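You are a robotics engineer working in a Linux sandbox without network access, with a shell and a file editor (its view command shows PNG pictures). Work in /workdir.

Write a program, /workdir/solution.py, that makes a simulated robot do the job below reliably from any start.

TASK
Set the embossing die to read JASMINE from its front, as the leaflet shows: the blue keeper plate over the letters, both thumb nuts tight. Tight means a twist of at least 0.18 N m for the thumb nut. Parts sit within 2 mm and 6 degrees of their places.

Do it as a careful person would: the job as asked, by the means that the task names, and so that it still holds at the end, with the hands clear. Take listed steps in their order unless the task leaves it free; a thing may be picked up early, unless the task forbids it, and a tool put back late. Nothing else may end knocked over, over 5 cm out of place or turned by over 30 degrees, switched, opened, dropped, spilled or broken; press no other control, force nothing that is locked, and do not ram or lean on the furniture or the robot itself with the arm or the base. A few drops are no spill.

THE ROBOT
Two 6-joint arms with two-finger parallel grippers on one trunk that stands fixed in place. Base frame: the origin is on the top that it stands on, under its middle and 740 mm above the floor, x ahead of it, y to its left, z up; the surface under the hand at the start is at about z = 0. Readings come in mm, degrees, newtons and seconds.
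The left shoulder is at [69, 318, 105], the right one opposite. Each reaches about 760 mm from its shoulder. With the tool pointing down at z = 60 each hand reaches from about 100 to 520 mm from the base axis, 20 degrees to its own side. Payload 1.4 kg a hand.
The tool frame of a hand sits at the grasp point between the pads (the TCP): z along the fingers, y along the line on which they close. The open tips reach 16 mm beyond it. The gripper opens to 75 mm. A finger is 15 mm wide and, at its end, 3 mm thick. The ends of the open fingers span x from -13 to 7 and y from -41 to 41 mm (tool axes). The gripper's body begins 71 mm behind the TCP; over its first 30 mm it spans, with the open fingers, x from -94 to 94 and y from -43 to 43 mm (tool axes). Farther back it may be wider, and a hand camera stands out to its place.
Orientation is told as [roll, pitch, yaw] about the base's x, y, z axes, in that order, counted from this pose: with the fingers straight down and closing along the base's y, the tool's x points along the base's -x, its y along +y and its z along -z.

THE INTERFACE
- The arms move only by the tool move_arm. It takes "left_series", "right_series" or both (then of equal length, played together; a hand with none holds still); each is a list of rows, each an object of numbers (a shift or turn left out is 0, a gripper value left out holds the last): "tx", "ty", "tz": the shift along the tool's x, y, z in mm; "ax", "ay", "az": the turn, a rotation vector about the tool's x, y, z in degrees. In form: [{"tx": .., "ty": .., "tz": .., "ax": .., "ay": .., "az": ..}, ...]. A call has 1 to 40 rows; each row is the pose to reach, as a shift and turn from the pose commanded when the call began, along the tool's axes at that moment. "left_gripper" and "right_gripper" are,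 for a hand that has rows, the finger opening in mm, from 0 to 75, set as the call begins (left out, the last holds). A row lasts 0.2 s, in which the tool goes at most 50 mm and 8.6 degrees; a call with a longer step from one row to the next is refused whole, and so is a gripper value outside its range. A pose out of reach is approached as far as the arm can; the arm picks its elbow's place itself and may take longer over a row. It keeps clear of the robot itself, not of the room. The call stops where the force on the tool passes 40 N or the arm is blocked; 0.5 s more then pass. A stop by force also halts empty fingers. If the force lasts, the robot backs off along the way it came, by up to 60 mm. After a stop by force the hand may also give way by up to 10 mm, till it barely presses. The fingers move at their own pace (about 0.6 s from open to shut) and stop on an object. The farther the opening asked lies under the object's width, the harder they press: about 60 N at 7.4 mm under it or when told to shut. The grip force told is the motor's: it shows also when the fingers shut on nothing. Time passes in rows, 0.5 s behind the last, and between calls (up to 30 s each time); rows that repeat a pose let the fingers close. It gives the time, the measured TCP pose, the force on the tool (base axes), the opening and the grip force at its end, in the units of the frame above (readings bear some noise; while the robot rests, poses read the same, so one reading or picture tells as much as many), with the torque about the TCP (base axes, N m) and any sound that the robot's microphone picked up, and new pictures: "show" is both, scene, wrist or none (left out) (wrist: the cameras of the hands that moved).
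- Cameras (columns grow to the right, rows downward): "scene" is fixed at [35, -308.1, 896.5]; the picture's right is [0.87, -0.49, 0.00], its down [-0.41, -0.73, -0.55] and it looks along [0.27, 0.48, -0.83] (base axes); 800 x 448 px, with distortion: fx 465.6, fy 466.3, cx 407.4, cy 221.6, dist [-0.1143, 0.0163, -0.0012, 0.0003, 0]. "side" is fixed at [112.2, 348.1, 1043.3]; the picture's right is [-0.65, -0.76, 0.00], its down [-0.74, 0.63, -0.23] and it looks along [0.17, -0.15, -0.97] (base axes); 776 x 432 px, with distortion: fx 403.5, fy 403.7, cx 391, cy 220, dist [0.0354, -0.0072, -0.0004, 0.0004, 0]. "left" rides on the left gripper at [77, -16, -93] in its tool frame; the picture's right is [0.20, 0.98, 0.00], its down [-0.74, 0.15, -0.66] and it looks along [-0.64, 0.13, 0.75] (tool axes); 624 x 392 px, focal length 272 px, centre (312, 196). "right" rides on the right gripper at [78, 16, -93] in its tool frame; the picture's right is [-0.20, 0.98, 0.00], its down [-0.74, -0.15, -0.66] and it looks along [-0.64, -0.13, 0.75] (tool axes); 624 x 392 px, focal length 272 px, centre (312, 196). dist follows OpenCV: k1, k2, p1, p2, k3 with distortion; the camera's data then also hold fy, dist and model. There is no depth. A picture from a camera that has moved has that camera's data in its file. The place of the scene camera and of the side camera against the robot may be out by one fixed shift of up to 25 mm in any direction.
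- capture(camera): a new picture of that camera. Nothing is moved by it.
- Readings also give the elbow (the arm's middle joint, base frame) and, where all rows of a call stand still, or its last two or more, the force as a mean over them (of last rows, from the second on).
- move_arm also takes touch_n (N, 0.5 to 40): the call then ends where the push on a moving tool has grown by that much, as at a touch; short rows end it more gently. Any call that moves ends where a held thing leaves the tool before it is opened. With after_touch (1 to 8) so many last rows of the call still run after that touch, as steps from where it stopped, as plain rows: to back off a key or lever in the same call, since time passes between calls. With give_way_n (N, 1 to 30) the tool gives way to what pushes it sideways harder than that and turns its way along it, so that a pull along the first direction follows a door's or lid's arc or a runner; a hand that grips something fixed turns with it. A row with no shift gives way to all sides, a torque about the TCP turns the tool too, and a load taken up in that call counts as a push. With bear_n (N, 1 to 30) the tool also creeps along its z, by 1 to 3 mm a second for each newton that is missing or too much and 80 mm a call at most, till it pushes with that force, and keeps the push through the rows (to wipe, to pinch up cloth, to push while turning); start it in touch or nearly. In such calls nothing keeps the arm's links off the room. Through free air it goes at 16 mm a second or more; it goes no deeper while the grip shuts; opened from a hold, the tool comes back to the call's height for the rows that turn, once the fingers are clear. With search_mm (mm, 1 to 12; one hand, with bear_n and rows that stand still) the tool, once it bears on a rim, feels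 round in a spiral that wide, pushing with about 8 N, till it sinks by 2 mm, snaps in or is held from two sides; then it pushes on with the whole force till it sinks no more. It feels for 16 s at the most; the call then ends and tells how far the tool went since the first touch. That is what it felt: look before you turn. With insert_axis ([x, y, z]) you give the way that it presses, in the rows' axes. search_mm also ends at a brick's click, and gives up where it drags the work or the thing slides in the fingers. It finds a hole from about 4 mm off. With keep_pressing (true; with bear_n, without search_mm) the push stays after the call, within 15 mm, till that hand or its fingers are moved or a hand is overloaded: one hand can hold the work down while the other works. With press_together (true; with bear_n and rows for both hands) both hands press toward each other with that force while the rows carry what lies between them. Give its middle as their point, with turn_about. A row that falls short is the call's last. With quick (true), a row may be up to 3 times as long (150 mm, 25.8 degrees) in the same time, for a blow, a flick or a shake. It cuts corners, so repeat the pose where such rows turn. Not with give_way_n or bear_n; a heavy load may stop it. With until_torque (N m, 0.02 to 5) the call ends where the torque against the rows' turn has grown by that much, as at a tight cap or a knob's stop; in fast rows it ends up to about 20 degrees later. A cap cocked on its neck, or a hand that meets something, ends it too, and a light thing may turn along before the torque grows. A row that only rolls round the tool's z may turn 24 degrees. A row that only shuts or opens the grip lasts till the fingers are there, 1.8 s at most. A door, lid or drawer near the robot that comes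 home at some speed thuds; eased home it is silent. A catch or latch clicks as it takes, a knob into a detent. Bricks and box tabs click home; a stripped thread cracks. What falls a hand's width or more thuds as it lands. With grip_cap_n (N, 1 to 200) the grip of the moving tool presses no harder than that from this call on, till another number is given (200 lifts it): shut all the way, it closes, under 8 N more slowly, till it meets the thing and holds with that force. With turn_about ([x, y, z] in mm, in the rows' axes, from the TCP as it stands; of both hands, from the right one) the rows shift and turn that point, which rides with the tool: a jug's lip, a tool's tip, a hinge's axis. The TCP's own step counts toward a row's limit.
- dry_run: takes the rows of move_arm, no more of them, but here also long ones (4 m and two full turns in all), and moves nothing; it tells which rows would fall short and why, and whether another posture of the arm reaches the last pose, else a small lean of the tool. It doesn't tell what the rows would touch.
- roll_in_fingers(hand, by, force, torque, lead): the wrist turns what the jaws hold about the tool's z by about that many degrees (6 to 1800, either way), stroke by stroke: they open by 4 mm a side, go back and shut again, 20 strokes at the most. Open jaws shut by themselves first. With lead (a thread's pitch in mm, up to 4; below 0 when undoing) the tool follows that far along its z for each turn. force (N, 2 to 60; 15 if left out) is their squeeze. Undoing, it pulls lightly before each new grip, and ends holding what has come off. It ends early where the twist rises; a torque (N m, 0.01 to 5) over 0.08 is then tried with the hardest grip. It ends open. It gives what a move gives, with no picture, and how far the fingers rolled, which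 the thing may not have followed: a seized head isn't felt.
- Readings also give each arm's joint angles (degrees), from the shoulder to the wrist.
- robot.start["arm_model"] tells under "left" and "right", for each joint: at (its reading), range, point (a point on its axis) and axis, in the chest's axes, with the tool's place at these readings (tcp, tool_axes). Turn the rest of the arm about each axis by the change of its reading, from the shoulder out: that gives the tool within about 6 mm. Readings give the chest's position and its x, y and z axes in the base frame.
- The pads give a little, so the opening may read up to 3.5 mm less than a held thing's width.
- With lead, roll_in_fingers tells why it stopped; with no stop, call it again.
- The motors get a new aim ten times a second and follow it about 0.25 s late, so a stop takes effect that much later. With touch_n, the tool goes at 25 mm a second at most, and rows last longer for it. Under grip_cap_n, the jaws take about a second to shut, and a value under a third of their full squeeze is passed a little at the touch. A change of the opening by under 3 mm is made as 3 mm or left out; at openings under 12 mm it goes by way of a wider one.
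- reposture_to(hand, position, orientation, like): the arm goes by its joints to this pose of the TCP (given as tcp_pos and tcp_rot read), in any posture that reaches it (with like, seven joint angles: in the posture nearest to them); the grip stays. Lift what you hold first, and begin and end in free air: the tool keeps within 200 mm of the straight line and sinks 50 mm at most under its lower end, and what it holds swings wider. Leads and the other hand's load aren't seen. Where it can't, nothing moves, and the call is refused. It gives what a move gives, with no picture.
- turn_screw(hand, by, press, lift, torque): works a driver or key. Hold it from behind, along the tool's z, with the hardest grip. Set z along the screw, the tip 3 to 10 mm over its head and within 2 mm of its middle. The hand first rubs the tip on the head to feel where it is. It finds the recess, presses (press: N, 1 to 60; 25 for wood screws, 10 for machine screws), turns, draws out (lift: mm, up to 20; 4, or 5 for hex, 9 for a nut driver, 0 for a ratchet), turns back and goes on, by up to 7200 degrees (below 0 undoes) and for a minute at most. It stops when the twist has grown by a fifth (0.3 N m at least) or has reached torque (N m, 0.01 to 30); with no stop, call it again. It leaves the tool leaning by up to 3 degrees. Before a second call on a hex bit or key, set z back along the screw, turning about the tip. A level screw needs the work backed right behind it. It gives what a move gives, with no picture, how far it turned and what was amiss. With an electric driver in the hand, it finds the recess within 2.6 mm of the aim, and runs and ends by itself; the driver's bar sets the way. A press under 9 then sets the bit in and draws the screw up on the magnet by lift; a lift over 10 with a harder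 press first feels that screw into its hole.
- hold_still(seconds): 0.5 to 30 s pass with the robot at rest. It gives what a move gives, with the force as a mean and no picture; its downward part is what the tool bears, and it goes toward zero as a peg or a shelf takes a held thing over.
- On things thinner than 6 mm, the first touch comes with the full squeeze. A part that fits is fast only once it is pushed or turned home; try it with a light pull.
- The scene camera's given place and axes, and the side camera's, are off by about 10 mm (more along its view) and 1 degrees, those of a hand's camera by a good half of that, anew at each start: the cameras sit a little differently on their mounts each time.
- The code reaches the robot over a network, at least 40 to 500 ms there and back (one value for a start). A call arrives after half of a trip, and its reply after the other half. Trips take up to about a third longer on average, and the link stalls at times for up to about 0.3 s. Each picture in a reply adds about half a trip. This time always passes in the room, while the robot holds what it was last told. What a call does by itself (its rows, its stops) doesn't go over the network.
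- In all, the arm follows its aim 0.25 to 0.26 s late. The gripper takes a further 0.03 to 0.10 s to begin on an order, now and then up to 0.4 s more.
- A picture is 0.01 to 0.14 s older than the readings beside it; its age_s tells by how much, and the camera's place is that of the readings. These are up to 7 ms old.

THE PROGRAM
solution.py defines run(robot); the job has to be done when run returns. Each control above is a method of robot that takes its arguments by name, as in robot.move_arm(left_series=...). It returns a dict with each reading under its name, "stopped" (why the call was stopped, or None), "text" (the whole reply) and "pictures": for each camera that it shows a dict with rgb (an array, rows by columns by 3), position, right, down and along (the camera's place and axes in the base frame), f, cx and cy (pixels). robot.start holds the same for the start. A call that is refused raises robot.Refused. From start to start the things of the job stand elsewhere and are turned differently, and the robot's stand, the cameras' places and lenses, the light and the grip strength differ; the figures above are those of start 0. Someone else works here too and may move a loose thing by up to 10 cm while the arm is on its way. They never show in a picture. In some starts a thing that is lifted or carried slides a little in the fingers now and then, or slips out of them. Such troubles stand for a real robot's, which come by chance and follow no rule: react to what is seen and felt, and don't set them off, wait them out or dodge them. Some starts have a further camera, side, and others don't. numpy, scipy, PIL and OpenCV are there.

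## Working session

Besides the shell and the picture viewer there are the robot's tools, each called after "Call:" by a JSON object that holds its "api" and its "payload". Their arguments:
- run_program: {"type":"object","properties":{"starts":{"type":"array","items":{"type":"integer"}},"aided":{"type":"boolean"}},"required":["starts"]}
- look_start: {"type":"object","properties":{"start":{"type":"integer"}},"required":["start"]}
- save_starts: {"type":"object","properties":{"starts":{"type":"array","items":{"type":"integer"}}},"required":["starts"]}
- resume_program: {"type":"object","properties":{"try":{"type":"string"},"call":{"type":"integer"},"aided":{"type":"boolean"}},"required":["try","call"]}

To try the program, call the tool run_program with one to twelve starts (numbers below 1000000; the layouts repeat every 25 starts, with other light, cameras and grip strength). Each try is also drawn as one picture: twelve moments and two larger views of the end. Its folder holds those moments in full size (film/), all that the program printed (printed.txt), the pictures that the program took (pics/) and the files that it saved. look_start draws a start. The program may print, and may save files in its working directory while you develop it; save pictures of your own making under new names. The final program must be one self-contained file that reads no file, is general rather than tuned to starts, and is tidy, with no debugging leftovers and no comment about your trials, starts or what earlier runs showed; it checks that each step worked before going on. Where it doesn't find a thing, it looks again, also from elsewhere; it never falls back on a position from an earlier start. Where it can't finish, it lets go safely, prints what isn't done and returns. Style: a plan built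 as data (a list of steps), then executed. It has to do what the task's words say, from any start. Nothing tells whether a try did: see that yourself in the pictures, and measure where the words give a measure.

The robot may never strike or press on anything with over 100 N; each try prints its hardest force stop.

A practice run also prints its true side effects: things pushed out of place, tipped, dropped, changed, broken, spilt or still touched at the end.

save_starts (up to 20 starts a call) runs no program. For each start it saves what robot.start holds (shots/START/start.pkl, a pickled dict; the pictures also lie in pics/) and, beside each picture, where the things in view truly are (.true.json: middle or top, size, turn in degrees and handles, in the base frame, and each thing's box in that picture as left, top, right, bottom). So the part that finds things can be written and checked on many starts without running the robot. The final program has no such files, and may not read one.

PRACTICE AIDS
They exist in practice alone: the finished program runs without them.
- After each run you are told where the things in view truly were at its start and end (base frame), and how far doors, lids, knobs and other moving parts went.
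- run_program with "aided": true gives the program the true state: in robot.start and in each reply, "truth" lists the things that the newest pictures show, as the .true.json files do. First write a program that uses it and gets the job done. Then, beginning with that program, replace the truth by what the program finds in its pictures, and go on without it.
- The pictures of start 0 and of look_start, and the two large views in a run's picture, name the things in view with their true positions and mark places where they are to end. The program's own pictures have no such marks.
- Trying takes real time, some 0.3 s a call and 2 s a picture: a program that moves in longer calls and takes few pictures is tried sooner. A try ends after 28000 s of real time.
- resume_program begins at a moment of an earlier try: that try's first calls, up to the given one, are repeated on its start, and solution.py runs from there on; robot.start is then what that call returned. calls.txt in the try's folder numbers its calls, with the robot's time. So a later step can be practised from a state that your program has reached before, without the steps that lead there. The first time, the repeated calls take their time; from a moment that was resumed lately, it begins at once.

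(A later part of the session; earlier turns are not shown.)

```bash
cd /workdir && cat src/80_job.py src/90_plan.py
```

```text
# ---------------------------------------------------------------- choosing a hand and a grasp

DETOUR = {"block": 4.0, "plate": 7.0, "nut": 7.0}  # a single grasp that costs more may be given up for two


class Move:
    """A hand, its grasp in the part's frame, and the pose that the part is taken to: a seat on the die or a spot."""

    def __init__(self, cost, hand, grasp, goal, final):
        self.cost, self.hand, self.grasp, self.goal, self.final = cost, hand, grasp, goal, final


def wide_opening(thing, grasp):
    if thing.toppled:
        return 11 + np.ptp(corners_of(SOLIDS[thing.kind]), axis=0) @ grasp[:3, 1] ** 2
    if by_rim(grasp):
        return RIM_OPENINGS[thing.kind]
    return min(75.0, WIDTHS[thing.kind] + 19 + 8 * (thing.kind == "plate"))


def taking_costs(hand, thing, tools, own):
    """A nut that seems just beyond reach is worth a closer look.
    A grasp costs more if the work hides the part from the camera, or if one like it has failed."""
    opening, tools = wide_opening(thing, tools[0]), thing.pose @ tools
    short = by_rim(tools) & (hand.leeway(hand.aim(tools)) <= 2) & (thing.kind == "nut")
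    tools = np.where(short[:, None, None], above(tools, 0), tools)
    work = [other for other in hand.things if other.kind == "die" or other.seat is not None]
    blind = np.any([other.hides((tools @ hand.mount)[:, :3, 3], thing.middle) for other in work], 0)
    failed = sum(np.exp(-np.linalg.norm(gap(tools, tool), axis=1) / 20) for by, tool in thing.misses if by is hand)
    return own + 10 * short + 3 * blind + failed + hand.doubt / 2 + awkwardness(hand, tools, opening, [thing])


def putting_costs(bench, hand, thing, seats, tools):
    """A hand that tilts much has its camera low, where it judges distance badly.
    The plate is not turned end for end without need."""
    tilting = np.minimum(np.maximum(tilt_of(tools) - 26, 0) / 7, 2.5) ** 2 * (thing.kind != "nut")
    turning = 2.0 * (seats[:, None, 0, 0] < 0) * (thing.kind == "plate")
    return (awkwardness(hand, bench.die.pose @ seats[:, None] @ tools, WIDTHS[thing.kind], [thing], 50)
            + hand.doubt / 2 + tilting + turning)


def direct_move(bench, thing, seats):
    """The best move that takes a part to one of its seats in one grasp."""
    tools, own = grasps(thing.kind)
    moves = []
    for hand in bench.hands:
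        costs = taking_costs(hand, thing, tools, own) + putting_costs(bench, hand, thing, seats, tools)
        seat, k = np.unravel_index(np.argmin(costs), costs.shape)
        cost = np.inf if thing.fallen else costs[seat, k] + 0.2 * hand.parked
        moves.append(Move(cost, hand, tools[k], seats[seat], True))
    return min(moves, key=lambda move: move.cost)


def first_grasps(bench, thing):
    """The ways [(cost, hand, grasp, attitude)] to take a part and hold it over a spot so that it can be let go."""
    if thing.toppled:
        sets = list(toppled_grasps(thing, floor_at(bench.things, thing.middle)))
    else:
        sets = [grasps(thing.kind), fetching_grasps(thing.kind)]
    holder = [[(0, hand, inverse(hand.hold))] for hand in bench.hands if hand.load is thing]
    ways = []
    for options in holder or [cheapest(zip(taking_costs(hand, thing, *kinds), itertools.repeat(hand), kinds[0]))
                              for hand in bench.hands for kinds in sets]:
        for cost, hand, grasp in options:
            finger_under = pose(12.5 * UP * (thing.kind == "plate") * by_rim(grasp))
            ways += [(cost + more, hand, grasp, attitude) for attitude, more in
                     (righting_attitudes(thing.kind, grasp) if thing.toppled else [(finger_under, 0)])]
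    return cheapest(ways, 40)


def cheapest(options, count=10):
    return sorted((option for option in options if np.isfinite(option[0])), key=lambda option: option[0])[:count]


def head_away(hand, poses):
    """A part on its side is easiest to stand up when its head points at the arm."""
    outward = poses[:, :2, 3] - hand.base[:2]
    return 3 * (poses[:, :2, 2] * outward).sum(1) / np.linalg.norm(outward, axis=1)


def stopover_move(bench, thing, seats, roughly=False, avoided=()):
    """The best move to a spot on the bench from where a second grasp takes the part to its seat.
    Roughly, only its cost is wanted."""
    tools, own = grasps(thing.kind)
    firsts = first_grasps(bench, thing)
    seconds = [(*option, pose()) for hand in bench.hands for option in cheapest(
        zip(own + putting_costs(bench, hand, thing, seats, tools).min(0), itertools.repeat(hand), tools))]
    if not firsts or not seconds:
        raise Trouble(f"the {thing} is out of reach" if seconds else f"the place of the {thing} is out of reach")
    if roughly:
        least = sum(min(option[0] for option in options) for options in (firsts, seconds))
        return Move(least + 3, None, None, None, False)

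    def costs(options, spots, checked):
        return np.array([cost + head_away(hand, spots @ attitude) + awkwardness(
            hand, spots @ attitude @ grasp, wide_opening(thing, grasp) if checked else None, [thing], 45, 12)
                         for cost, hand, grasp, attitude in options])

    spots, room = bench.free_spots(thing)
    detours = np.linalg.norm(spots[:, :3, 3] - thing.pose[:3, 3], axis=1) / 400 + np.maximum(55 - room, 0) / 50
    for other in avoided:
        detours[np.linalg.norm(spots[:, :3, 3] - other.pose[:3, 3], axis=1) < 330] = np.inf
    hopes = costs(firsts, spots, False).min(0) + costs(seconds, spots, False).min(0) + detours
    order = np.argsort(hopes)[:np.isfinite(hopes).sum()]
    for start in range(0, len(order), 150):
        some = order[start:start + 150]
        first = costs(firsts, spots[some], True)
        total = first.min(0) + costs(seconds, spots[some], True).min(0) + detours[some]
        if np.isfinite(total.min()):
            _, hand, grasp, attitude = firsts[np.argmin(first[:, np.argmin(total)])]
            return Move(total.min(), hand, grasp, spots[some[np.argmin(total)]] @ attitude, False)
    raise Trouble(f"there is no room to set the {thing} down")


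def choose_move(bench, thing, seats, roughly=False):
    moves = [direct_move(bench, thing, seats)]
    if moves[0].cost > DETOUR[thing.kind]:
        with contextlib.suppress(*[Trouble] * bool(np.isfinite(moves[0].cost))):
            moves.append(stopover_move(bench, thing, seats, roughly))
    return min(moves, key=lambda move: move.cost)


def pocket_seat(k):
    return flat(POCKETS[k], 0, -POCKET_DEPTH)


def seats_of(bench, thing):
    """The poses, in the die's frame, that a part may end in."""
    if thing.kind == "block":
        return pocket_seat(WORD.index(thing.letter))[None]
    if thing.kind == "plate":
        return flat(0, 0, 0, np.array([0, 180]))
    taken = [nut.seat[0, 3] for nut in bench.all("nut") if nut.seat is not None]
    return flat(next(x for x in STUDS if x not in taken), 0, PLATE_TOP, np.arange(0, 360, 15))


def letter_order(bench):
    """The word's blocks, beginning at the end that leaves the fingers more room in the tray and on the die."""
    def cost(blocks):
        total, poses = 0, [block.pose for block in blocks]
        for block in blocks:
            try:
                total += choose_move(bench, block, seats_of(bench, block), roughly=True).cost
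            except Trouble:
                total += 100
            block.pose = bench.die.pose @ seats_of(bench, block)[0]
        for block, where in zip(blocks, poses):
            block.pose = where
        return total
    blocks = [bench.block(letter) for letter in WORD]
    return min((blocks, blocks[::-1]), key=cost)


# ---------------------------------------------------------------- handling the parts

# Heights above its seat at which a part first meets the die, and at which it is home or safely on its way.
ENTRY = {"block": 10.0, "plate": 26.5, "nut": 18.5}
HOME = {"block": 0.0, "plate": 0.0, "nut": 9.0}
RUB = 1.5
# Where a part may have got to between the pads (two shifts and a pitch), and how freely a fit may move it from there.
SLIDES = ([((x, z, 0), (5, 0.3, 5, 0.3, 1, 0.3)) for x in (0, -5, 5) for z in (0, 5)]
          + [((0, 0, pitch), (2, 0.3, 2, 0.3, 6, 0.3)) for pitch in (0, -10, 10)])
# Where to try, back along the camera's line of sight and across it, in steps that suit each part's play.
TRIES = [(0, 0), (-1, 0), (1, 0), (0, 1), (0, -1), (-2, 0), (2, 0), (-1, -1), (1, 1), (-1, 1), (1, -1), (-3, 0), (3, 0)]
STEPS = {"block": (1.5, 1.2), "plate": (-1.5, 1.2), "nut": (2.2, 1.6)}


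def lowest(hand, tool):
    """The height of the held part's lowest point at a pose of the tool."""
    balls = hand.load.balls()
    return (apply(tool @ hand.hold, balls[:, :3])[:, 2] - balls[:, 3]).min() + 3


def well_held(hand):
    if hand.load.toppled:
        return 10 < hand.width < 33
    kind, grasp = hand.load.kind, inverse(hand.hold)
    if by_rim(grasp):
        return 6 < hand.width < 14.5
    return abs(hand.width + 0.5 - (16.0 if kind == "block" and abs(grasp[0, 1]) > 0.7 else WIDTHS[kind])) < 3


def check_grip(hand):
    if not well_held(hand):
        raise Trouble(f"the {hand.load} is not held as it should be")


def see_held(hand, slides=()):
    """Check on the part in the fingers, and note it if it has crept or made one of these slides; gives the view."""
    view = hand.look()
    check_grip(hand)
    shape, turn = hand.load.shape(held=True), np.kron(np.eye(2), hand.tool[:3, :3])

    def refit(guess, spread, reaches):
        prior = turn @ np.diag(np.array(spread) ** -2.0) @ turn.T
        return fit([view], shape, hand.tool @ guess, prior, reaches, noise=1.5)

    found = refit(hand.hold, (0.6, 0.3, 0.6, 0.3, 1, 0.3), (4, 3, 2))
    if hand.load.kind == "plate":
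        found = max((refit(hand.hold @ pose((x, 0, 0)), (2, 0.3, 0.6, 0.3, 1, 0.3), (4, 3, 2))
                     for x in (0, -5, 5, -10, 10)), key=Fit.merit)
    middle = pose(TIP - (0, 0, 5))
    slid = max((refit(middle @ nudge(np.array([x, 0, z, 0, pitch, 0])) @ inverse(middle) @ hand.hold,
                      spread, (8, 6, 5, 3.5, 2.5, 2)) for (x, z, pitch), spread in slides),
               key=Fit.merit, default=found)
    if slid.share > max(found.share + 0.2, 0.5) and slid.count > 1.5 * found.count:
        found = slid
    if found.share > 0.35:
        hand.hold = inverse(hand.tool) @ found.pose
    hand.load.pose = hand.tool @ hand.hold
    return view


def let_go(hand, where, opening):
    hand.load.pose, hand.load = where, None
    hand.grip(opening, may_stop=True)


def withdraw(hand, tool):
    """Take the open fingers away from a part that stands on its own."""
    if by_rim(tool):
        hand.glide(shifted(tool, 2 * UP), 5)
        hand.glide(above(tool, 2), 3)
    hand.glide(hand.eased(above(tool, 40)), 8)


def sight(bench, thing, move):
    """Bring the open hand above a part; gives the part's pose as seen from there, or None."""
    hand, tool, opening = move.hand, thing.pose @ move.grasp, wide_opening(thing, move.grasp)
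    height = 35 + 2.5 * max(0, tilt_of(tool) - 28) * (not by_rim(tool))
    for more in (0, 25):
        camera = above(tool, height + more) @ hand.mount
        _, down, along = apply(inverse(camera), thing.middle)
        camera = camera @ pose(axes=rot((max(0, np.degrees(np.arctan2(-down, along)) - 22), 0, 0)))
        hand.travel(hand.eased(camera @ inverse(hand.mount), 60), opening=75 if thing.toppled else opening)
        where = bench.spot(hand, hand.look(), thing, thing.pose[:3, 3], 20, 9)
        if where is not None:
            return where
    return None


def close_in(bench, thing, move, where):
    """Bring the open fingers down beside a part, or before its rim; gives its pose as seen from there, or None."""
    hand = move.hand
    for stage in range(4):
        tool = above(where @ move.grasp, 1.5 * by_rim(where @ move.grasp))
        miss = norm(gap(hand.tool, tool)[:3])
        if stage and miss < 1.5 + 0.5 * stage:
            break
        if not stage and (thing.toppled or norm(gap(hand.tool, tool)[:2]) > 4):
            hand.glide(hand.eased(shifted(tool, 33 * UP)), 6, opening=wide_opening(thing, move.grasp))
        if miss > 5:
            hand.glide(tool, 6)
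        hand.settle(tool, 1.0, 1.2, 2)
        where = bench.see_again(hand, thing, where) if hand.tool[2, 3] < tool[2, 3] + 8 else None
        if where is None:
            hand.rise(35)
            break
    return where


def slide_under(hand, tool):
    """Slide the lower finger along the bench top and under a rim, against the drag that would bend the arm aside."""
    across = np.cross(UP, tool[:3, 3] - hand.base)
    across /= norm(across)
    for share in (0.62, 0.3, -0.06):
        goal = hand.eased(shifted(tool, (above(tool, 0) - tool)[:3, 3] * share), 9)
        way = gap(hand.tool, goal)[:2]
        hand.glide(goal, 2, press=2, aside=2 * across * (across[:2] @ way) / max(norm(way), 6))
    hand.drive(hand.aim(goal)[None], press=2)


def take(bench, thing, move):
    """Pick a part up. Gives False, with the part's place corrected or put in doubt, if it has to be planned anew."""
    hand, grasp, expected, toppled = move.hand, move.grasp, thing.pose, thing.toppled
    thing.misses.append((hand, expected @ grasp))
    where = sight(bench, thing, move)
    if where is not None:
        changed = thing.toppled != toppled or norm(gap(expected, thing.pose)) > 12
        if changed or np.isinf(awkwardness(hand, thing.pose @ grasp, None, lift=25)):
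            return False
        where = close_in(bench, thing, move, where)
    if where is None:
        bench.find_again(thing)
        return False
    tool = where @ grasp
    if by_rim(tool):
        slide_under(hand, tool)
    hand.grip(0)
    hand.load, hand.hold, hand.source = thing, between_pads(inverse(hand.tool) @ where, thing.kind), where
    if not well_held(hand):
        let_go(hand, thing.pose, wide_opening(thing, grasp))
        withdraw(hand, tool)
        thing.margin = 1
        return False
    thing.misses.clear()
    hand.glide(hand.eased(above(tool, 40 + max(0, where[2, 3] - lowest(hand, tool)))), 6)
    check_grip(hand)
    return True


def set_down(hand, move):
    """Put the held part on a spot of the bench."""
    thing = hand.load
    tool = move.goal @ (move.grasp if by_rim(hand.tool) else inverse(hand.hold))
    droop = max(0, -lowest(hand, tool))
    hand.travel(hand.eased(shifted(tool, (droop + 35) * UP)))
    if hand.width < 5:
        raise Trouble(f"the {thing} has slipped from the fingers")
    hand.glide(shifted(tool, min(droop, 8) * UP), 4, press=2)
    let_go(hand, move.goal if thing.toppled else levelled(move.goal, 0), hand.width + 12)
    thing.margin, thing.fallen = 1, thing.toppled
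    withdraw(hand, tool)


def sink(hand, tool):
    """Go down toward a pose with a tremor."""
    turns = np.arange(8)[:, None]
    way = shifted(tool, np.maximum(0, 1 - (turns + 1) / 5) * (hand.tool[2, 3] - tool[2, 3]) * UP)
    hand.drive(np.vstack([hand.aim(way) + TREMOR * (-1) ** turns, hand.aim(tool)]))


def rub(hand, tool, radius, sway):
    """Bear down lightly at a pose with a tremor, circling round it and swaying about the vertical."""
    turns = np.arange(16)[:, None]
    angles = turns * np.pi / 8
    steps = np.c_[radius * np.cos(angles), radius * np.sin(angles), np.zeros((16, 3)), sway * np.sin(2 * angles)]
    hand.drive(np.vstack([hand.aim(moved(tool, steps)) + TREMOR * (-1) ** turns, hand.aim(tool)]), press=RUB)


def work_in(hand, tool, kind):
    """Work the held part down toward a pose of the tool; gives whether it got home."""
    radii, stuck, height = [1.5, 3], False, hand.tool[2, 3] - tool[2, 3]
    while height > HOME[kind] + 1.5 and (radii or not stuck):
        if stuck:
            rub(hand, shifted(tool, height * UP), radii.pop(0), 1.0 * (kind == "plate"))
        else:
            sink(hand, shifted(tool, max(min(height, ENTRY[kind]) - 5, HOME[kind] - 2.5) * UP))
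        before, height = height, hand.tool[2, 3] - tool[2, 3]
        stuck = height > min(before, ENTRY[kind]) - 2.5
        if not stuck:
            tool, radii = pose(np.r_[hand.tool[:2, 3], tool[2, 3]], tool[:3, :3]), [1, 2, 3, 2, 3]
    return height < HOME[kind] + 3


def insert(bench, move):
    """Bring the held part onto its seat on the die, and let go of it there."""
    hand, seat = move.hand, move.goal
    thing, die, as_taken = hand.load, bench.die.pose, hand.hold
    entry = ENTRY[thing.kind]

    def target(height, aside=(0, 0)):
        tool = die @ seat @ inverse(hand.hold)
        return shifted(tool, rot(yaw_of(tool) * UP) @ (*aside, height))

    hand.travel(hand.eased(target(entry + 22)))
    for attempt, aside in enumerate(np.multiply(TRIES, STEPS[thing.kind])):
        die = bench.see_die(hand, see_held(hand, SLIDES))
        hand.glide(target(entry + 5, aside), 5)
        for _ in range(2):
            hand.settle(target(entry + 5, aside), 0.7, 2, 2)
            die = bench.see_die(hand, see_held(hand))
            if norm(gap(hand.tool, target(0, aside))[:2]) < 1.2:
                break
        if work_in(hand, target(0, aside), thing.kind):
            check_grip(hand)
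            thing.seat, thing.fallen = seat, False
            let_go(hand, bench.die.pose @ seat, WIDTHS[thing.kind] + 9)
            return hand.rise(45)
        hand.glide(target(entry + 10), 5)
        hand.hold = as_taken if attempt % 2 else hand.hold
        hand.glide(hand.eased(target(entry + 22 + 4 * (attempt % 3))), 5)
    raise Trouble(f"the {thing} does not go onto its seat")


def bring(bench, thing):
    """Fetch a part and seat it, by way of the bench top where one grasp cannot do both."""
    for _ in range(9):
        if thing.seat is not None:
            return
        if thing.margin:
            bench.seek(thing)
        move = choose_move(bench, thing, seats_of(bench, thing))
        if take(bench, thing, move):
            if move.final:
                insert(bench, move)
                return
            set_down(move.hand, move)
    raise Trouble(f"the {thing} cannot be picked up")


def check_if_seated(bench, thing):
    """A block or a nut that has slipped right above its seat may have dropped onto it."""
    seat = seats_of(bench, thing)[0]
    place = (bench.die.pose @ seat)[:3, 3]
    if thing.kind == "plate" or norm(place[:2] - thing.pose[:2, 3]) > 14:
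        return
    hand, view = bench.look_at(place + 20 * UP, (150, 190, 240))
    if hand:
        where = bench.see_die(hand, view) @ seat
        if bench.reads_as(view, where, thing.letter, [0]) if thing.letter else height_on_stud(view, where) is not None:
            thing.pose, thing.seat, thing.margin, thing.fallen = bench.die.pose @ seat, seat, 0, False


# ---------------------------------------------------------------- screwing a nut down

FIRM, TIGHT = 0.34, 0.26  # N m: the twist aimed for, and the least that will do if the fingers slip before
STROKE_GRIP, STROKE_OPENING = 24.0, 42.0


def stroke_poses(bench, nut):
    """The hand and the tool's poses, in the die's frame, for the longest clockwise stroke round a stud."""
    yaws, options = np.arange(720, 0, -5.0), []
    for hand, tilt in itertools.product(bench.hands, (0, 10, 20, 28, 34, 40, 45)):
        tools = flat(*nut.seat[:3, 3] + UP, yaws) @ nut_pinch(0, tilt)
        joints = hand.aim(bench.die.pose @ tools)
        free = hand.leeway(joints) > 7
        if free.any():
            free[free] = hand.room(joints[free], STROKE_OPENING, ignore=[nut], alone=True) > 2
        runs = [list(run) for good, run in itertools.groupby(range(len(yaws)), free.__getitem__) if good]
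        options += [(5 * len(run) - tilt - 20 * hand.doubt, hand, tools[run]) for run in runs if len(run) > 5]
    if not options:
        raise Trouble("no hand can turn the nut")
    return max(options, key=lambda option: option[0])[1:]


def height_on_stud(view, seat):
    """How high a nut stands above this pose; None if there is no nut."""
    spread = (0.4, 0.4, 6, 0.2, 0.2, 0.1)
    found = max((fit([view], nut_shape, shifted(seat, z * UP), spread, (6, 5, 3.5, 2.5, 2), noise=2.0)
                 for z in (0, 3, 6, 9, 12)), key=Fit.merit)
    return (inverse(seat) @ found.pose)[2, 3] if found.share > 0.4 else None


def nut_height(bench, hand, nut):
    """The die's pose, and how high the nut stands above its seat."""
    view = hand.look()
    die = bench.see_die(hand, view)
    return die, height_on_stud(view, die @ nut.seat)


def twists(hand, postures, stud):
    """Creep from posture to posture; yields the torque that is read about the stud at each, at rest."""
    def read():
        hand.play([hand.command] * 2)
        return hand.torque[2] + np.cross(hand.tool[:3, 3] - stud, hand.force)[2] / 1000

    for a, b in zip(postures, postures[1:]):
        hand.drive(between(a, b, 1.3)[1:])
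        yield (read() + read()) / 2


def tighten(hand, postures, stud):
    """Turn a nut with the hardest grip; gives the twist that it has borne.
    The joints' friction is measured first, by the same turn with open fingers."""
    steps = np.arange(len(postures) - 1)
    hand.follow(np.array([hand.joints, postures[0]]))
    friction = np.polyval(np.polyfit(steps, list(twists(hand, postures, stud)), 1), steps)
    hand.follow(postures[::-1])
    hand.grip(0)
    borne = 0.0
    for idle, twist in zip(np.maximum(friction, 0.08), twists(hand, postures, stud)):
        borne = max(borne, twist - idle)
        if borne > FIRM:
            break
    hand.grip(STROKE_OPENING)
    return borne


def turn_nut(hand, die, tools, degrees):
    """Turn stroke by stroke with a light grip; gives whether the nut has resisted, and at which pose the hand is."""
    postures = hand.aim(die @ tools)

    def nearest():
        return np.argmin(np.abs(postures - hand.joints).sum(1))

    for _ in range(degrees // (5 * len(tools)) + 1):
        hand.follow(np.vstack([hand.joints, postures[nearest()::-1]]))
        hand.settle(die @ tools[0], 1.5, 1.5, 1)
        hand.grip(STROKE_GRIP)
        stopped = hand.follow(postures, may_stop=True, until_torque=0.15)
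        hand.grip(STROKE_OPENING)
        if stopped:
            break
    return bool(stopped), nearest()


def screw_down(bench, nut):
    hand, tools = stroke_poses(bench, nut)
    for at in (len(tools) // 2, 0, len(tools) - 1):
        hand.travel(hand.eased(shifted(bench.die.pose @ tools[at], 30 * UP)), opening=STROKE_OPENING)
        die, height = nut_height(bench, hand, nut)
        if height is not None:
            break
    else:
        nut.seat, nut.margin = None, 1
        raise Trouble("the nut is not on its stud")
    resisted = False
    for _ in range(9):
        hand.glide(die @ tools[at], 6)
        if resisted if height is None else height < (2 if resisted else 0.6):
            at = max(0, min(at, len(tools) - 9))
            twist = tighten(hand, hand.aim(die @ tools[at:at + 9]), (die @ nut.seat)[:3, 3])
            if twist > TIGHT:
                print(f"the nut bears a twist of {twist:.2f} N m")
                return hand.rise(40)
        resisted, at = turn_nut(hand, die, tools, 700)
        hand.rise(30)
        die, height = nut_height(bench, hand, nut)
    raise Trouble("the nut does not come down tight")


# ---------------------------------------------------------------- the steps

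def find_die(bench):
    bench.survey()
    bench.refresh_views()
    bench.survey()
    first = bench.seek(bench.die)
    for hand in (first, first.other):
        bench.calibrate(hand)
    if bench.find_front() > 0:
        bench.calibration.turn_die()
        bench.die.pose = bench.die.pose @ flat(0, 0, 0, 180)


def find_parts(bench):
    bench.read_tray()
    bench.correct_cameras()
    bench.find_leaflet(20 if len(bench.views) > 1 else 30)
    plate = bench.all("plate")[0]
    bench.seek(plate)
    plate.pose = pointing(plate.pose, bench.die.pose[:3, 0])
    while len(bench.all("nut")) < len(STUDS):
        known = [nut.pose[:2, 3] for nut in bench.all("nut")]
        where = next(where for _, where, _ in bench.candidates("nut", 3)
                     if all(norm(where[:2, 3] - place) > 22 for place in known))
        bench.things.append(Thing("nut", where, 15))
        bench.seek(bench.things[-1])


def next_fetch(bench):
    """Of the plate and the nuts that lie too far for a proper grasp: the easiest one to bring nearer, and how.
    If none can be had, a nut that may be in the way."""
    def moves(parts, avoided=()):
        for part in parts:
            with contextlib.suppress(Trouble):
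                yield part, stopover_move(bench, part, seats_of(bench, part), avoided=avoided)

    loose = [part for part in bench.all("nut") + bench.all("plate") if part.seat is None]
    for part in loose:
        if part.margin:
            bench.seek(part)
    far = [part for part in loose if direct_move(bench, part, seats_of(bench, part)).cost >= DETOUR[part.kind]]
    beside = [nut for nut in loose if nut.kind == "nut" and any(0 < apart(nut, part) < 200 for part in far)]
    options = list(moves(far)) or list(moves(beside, far))
    return min(options, key=lambda option: option[1].cost, default=(None, None))


def fetch_far_parts(bench):
    for _ in range(8):
        part, move = next_fetch(bench)
        if part is None:
            return
        if take(bench, part, move):
            set_down(move.hand, move)


def read_word(bench):
    """For each pocket: how well the right letter shows in it the right way up, and how well anything else."""
    right, other = np.zeros(len(WORD)), np.zeros(len(WORD))
    for x in (0, -45, 45):
        hand, view = bench.look_at(apply(bench.die.pose, (x, 0, 20)), (150, 190, 240))
        if hand is None:
            continue
        die = bench.see_die(hand, view)
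        for k, letter in enumerate(WORD):
            seat = die @ pocket_seat(k)
            scores = {(name, turn * (name not in SYMMETRIC)): score for turn in (0, 180)
                      for name, (score, _) in bench.letter_scores(view, seat, (turn,)).items()}
            score = scores.pop((letter, 0))
            if score > right[k]:
                right[k], other[k] = score, max(scores.values())
        if (right > np.maximum(other, 0.25)).all():
            break
    return right, other


def check_word(bench):
    for letter, right, other in zip(WORD, *read_word(bench)):
        block = bench.block(letter)
        if max(right, other) < 0.12:
            block.seat, block.margin = None, 1
            bring(bench, block)
        elif other > right + 0.2:
            raise Trouble(f"the die does not read {WORD} at the {letter}")


def lay_plate(bench):
    bring(bench, bench.all("plate")[0])


def fasten_nut(bench, stud):
    nut = next((nut for nut in bench.all("nut") if nut.seat is not None and nut.seat[0, 3] == stud), None)
    if nut is None:
        nut = min((nut for nut in bench.all("nut") if nut.seat is None),
                  key=lambda nut: (not nut.fallen, direct_move(bench, nut, seats_of(bench, nut)).cost))
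        bring(bench, nut)
    screw_down(bench, nut)


def clear_hands(bench):
    recover(bench)
    for hand in bench.hands:
        hand.park()


SURVEY = [("find the die and its front", find_die), ("find the letters, the plate and the nuts", find_parts)]


def assembly(bench):
    return ([("fetch the far parts", fetch_far_parts)]
            + [(f"set the {block}", bring, block) for block in letter_order(bench)]
            + [("check the word", check_word), ("lay the keeper plate", lay_plate)]
            + [(f"fasten nut {n + 1}", fasten_nut, stud) for n, stud in enumerate(STUDS)])


def recover(bench):
    """After a trouble: get the hands empty and clear of the work."""
    for hand in bench.hands:
        if hand.load:
            hand.grip(0, may_stop=True)
        thing, lost = hand.load, hand.load and hand.width < 5
        if lost:
            let_go(hand, levelled(hand.tool @ hand.hold, 0), 40)
            thing.margin, thing.fallen = 1, True
        if hand.tool[2, 3] < 85:
            hand.rise(90 - hand.tool[2, 3], 6, may_stop=True)
        if lost:
            check_if_seated(bench, thing)
        elif thing:
            move = Move(0, hand, inverse(hand.hold), hand.source, False)
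            with contextlib.suppress(Trouble):
                move = stopover_move(bench, thing, seats_of(bench, thing))
            set_down(hand, move)
    for thing in bench.things:
        thing.margin = max(thing.margin, thing.fallen)


def perform(bench, step):
    name, action, *arguments = step
    for attempt in range(6):
        try:
            if attempt:
                recover(bench)
            action(bench, *arguments)
            print(f"done: {name}")
            return True
        except (Trouble, ValueError, bench.robot.Refused) as trouble:
            print(f"trouble with '{name}': {trouble}")
    return False


def run(robot):
    bench = Bench(robot)
    plan = list(SURVEY)
    while plan and perform(bench, plan[0]):
        if plan.pop(0) == SURVEY[-1]:
            plan += assembly(bench)
    perform(bench, ("clear the hands", clear_hands))
    if plan:
        print("NOT DONE: " + "; ".join(step[0] for step in plan))
```

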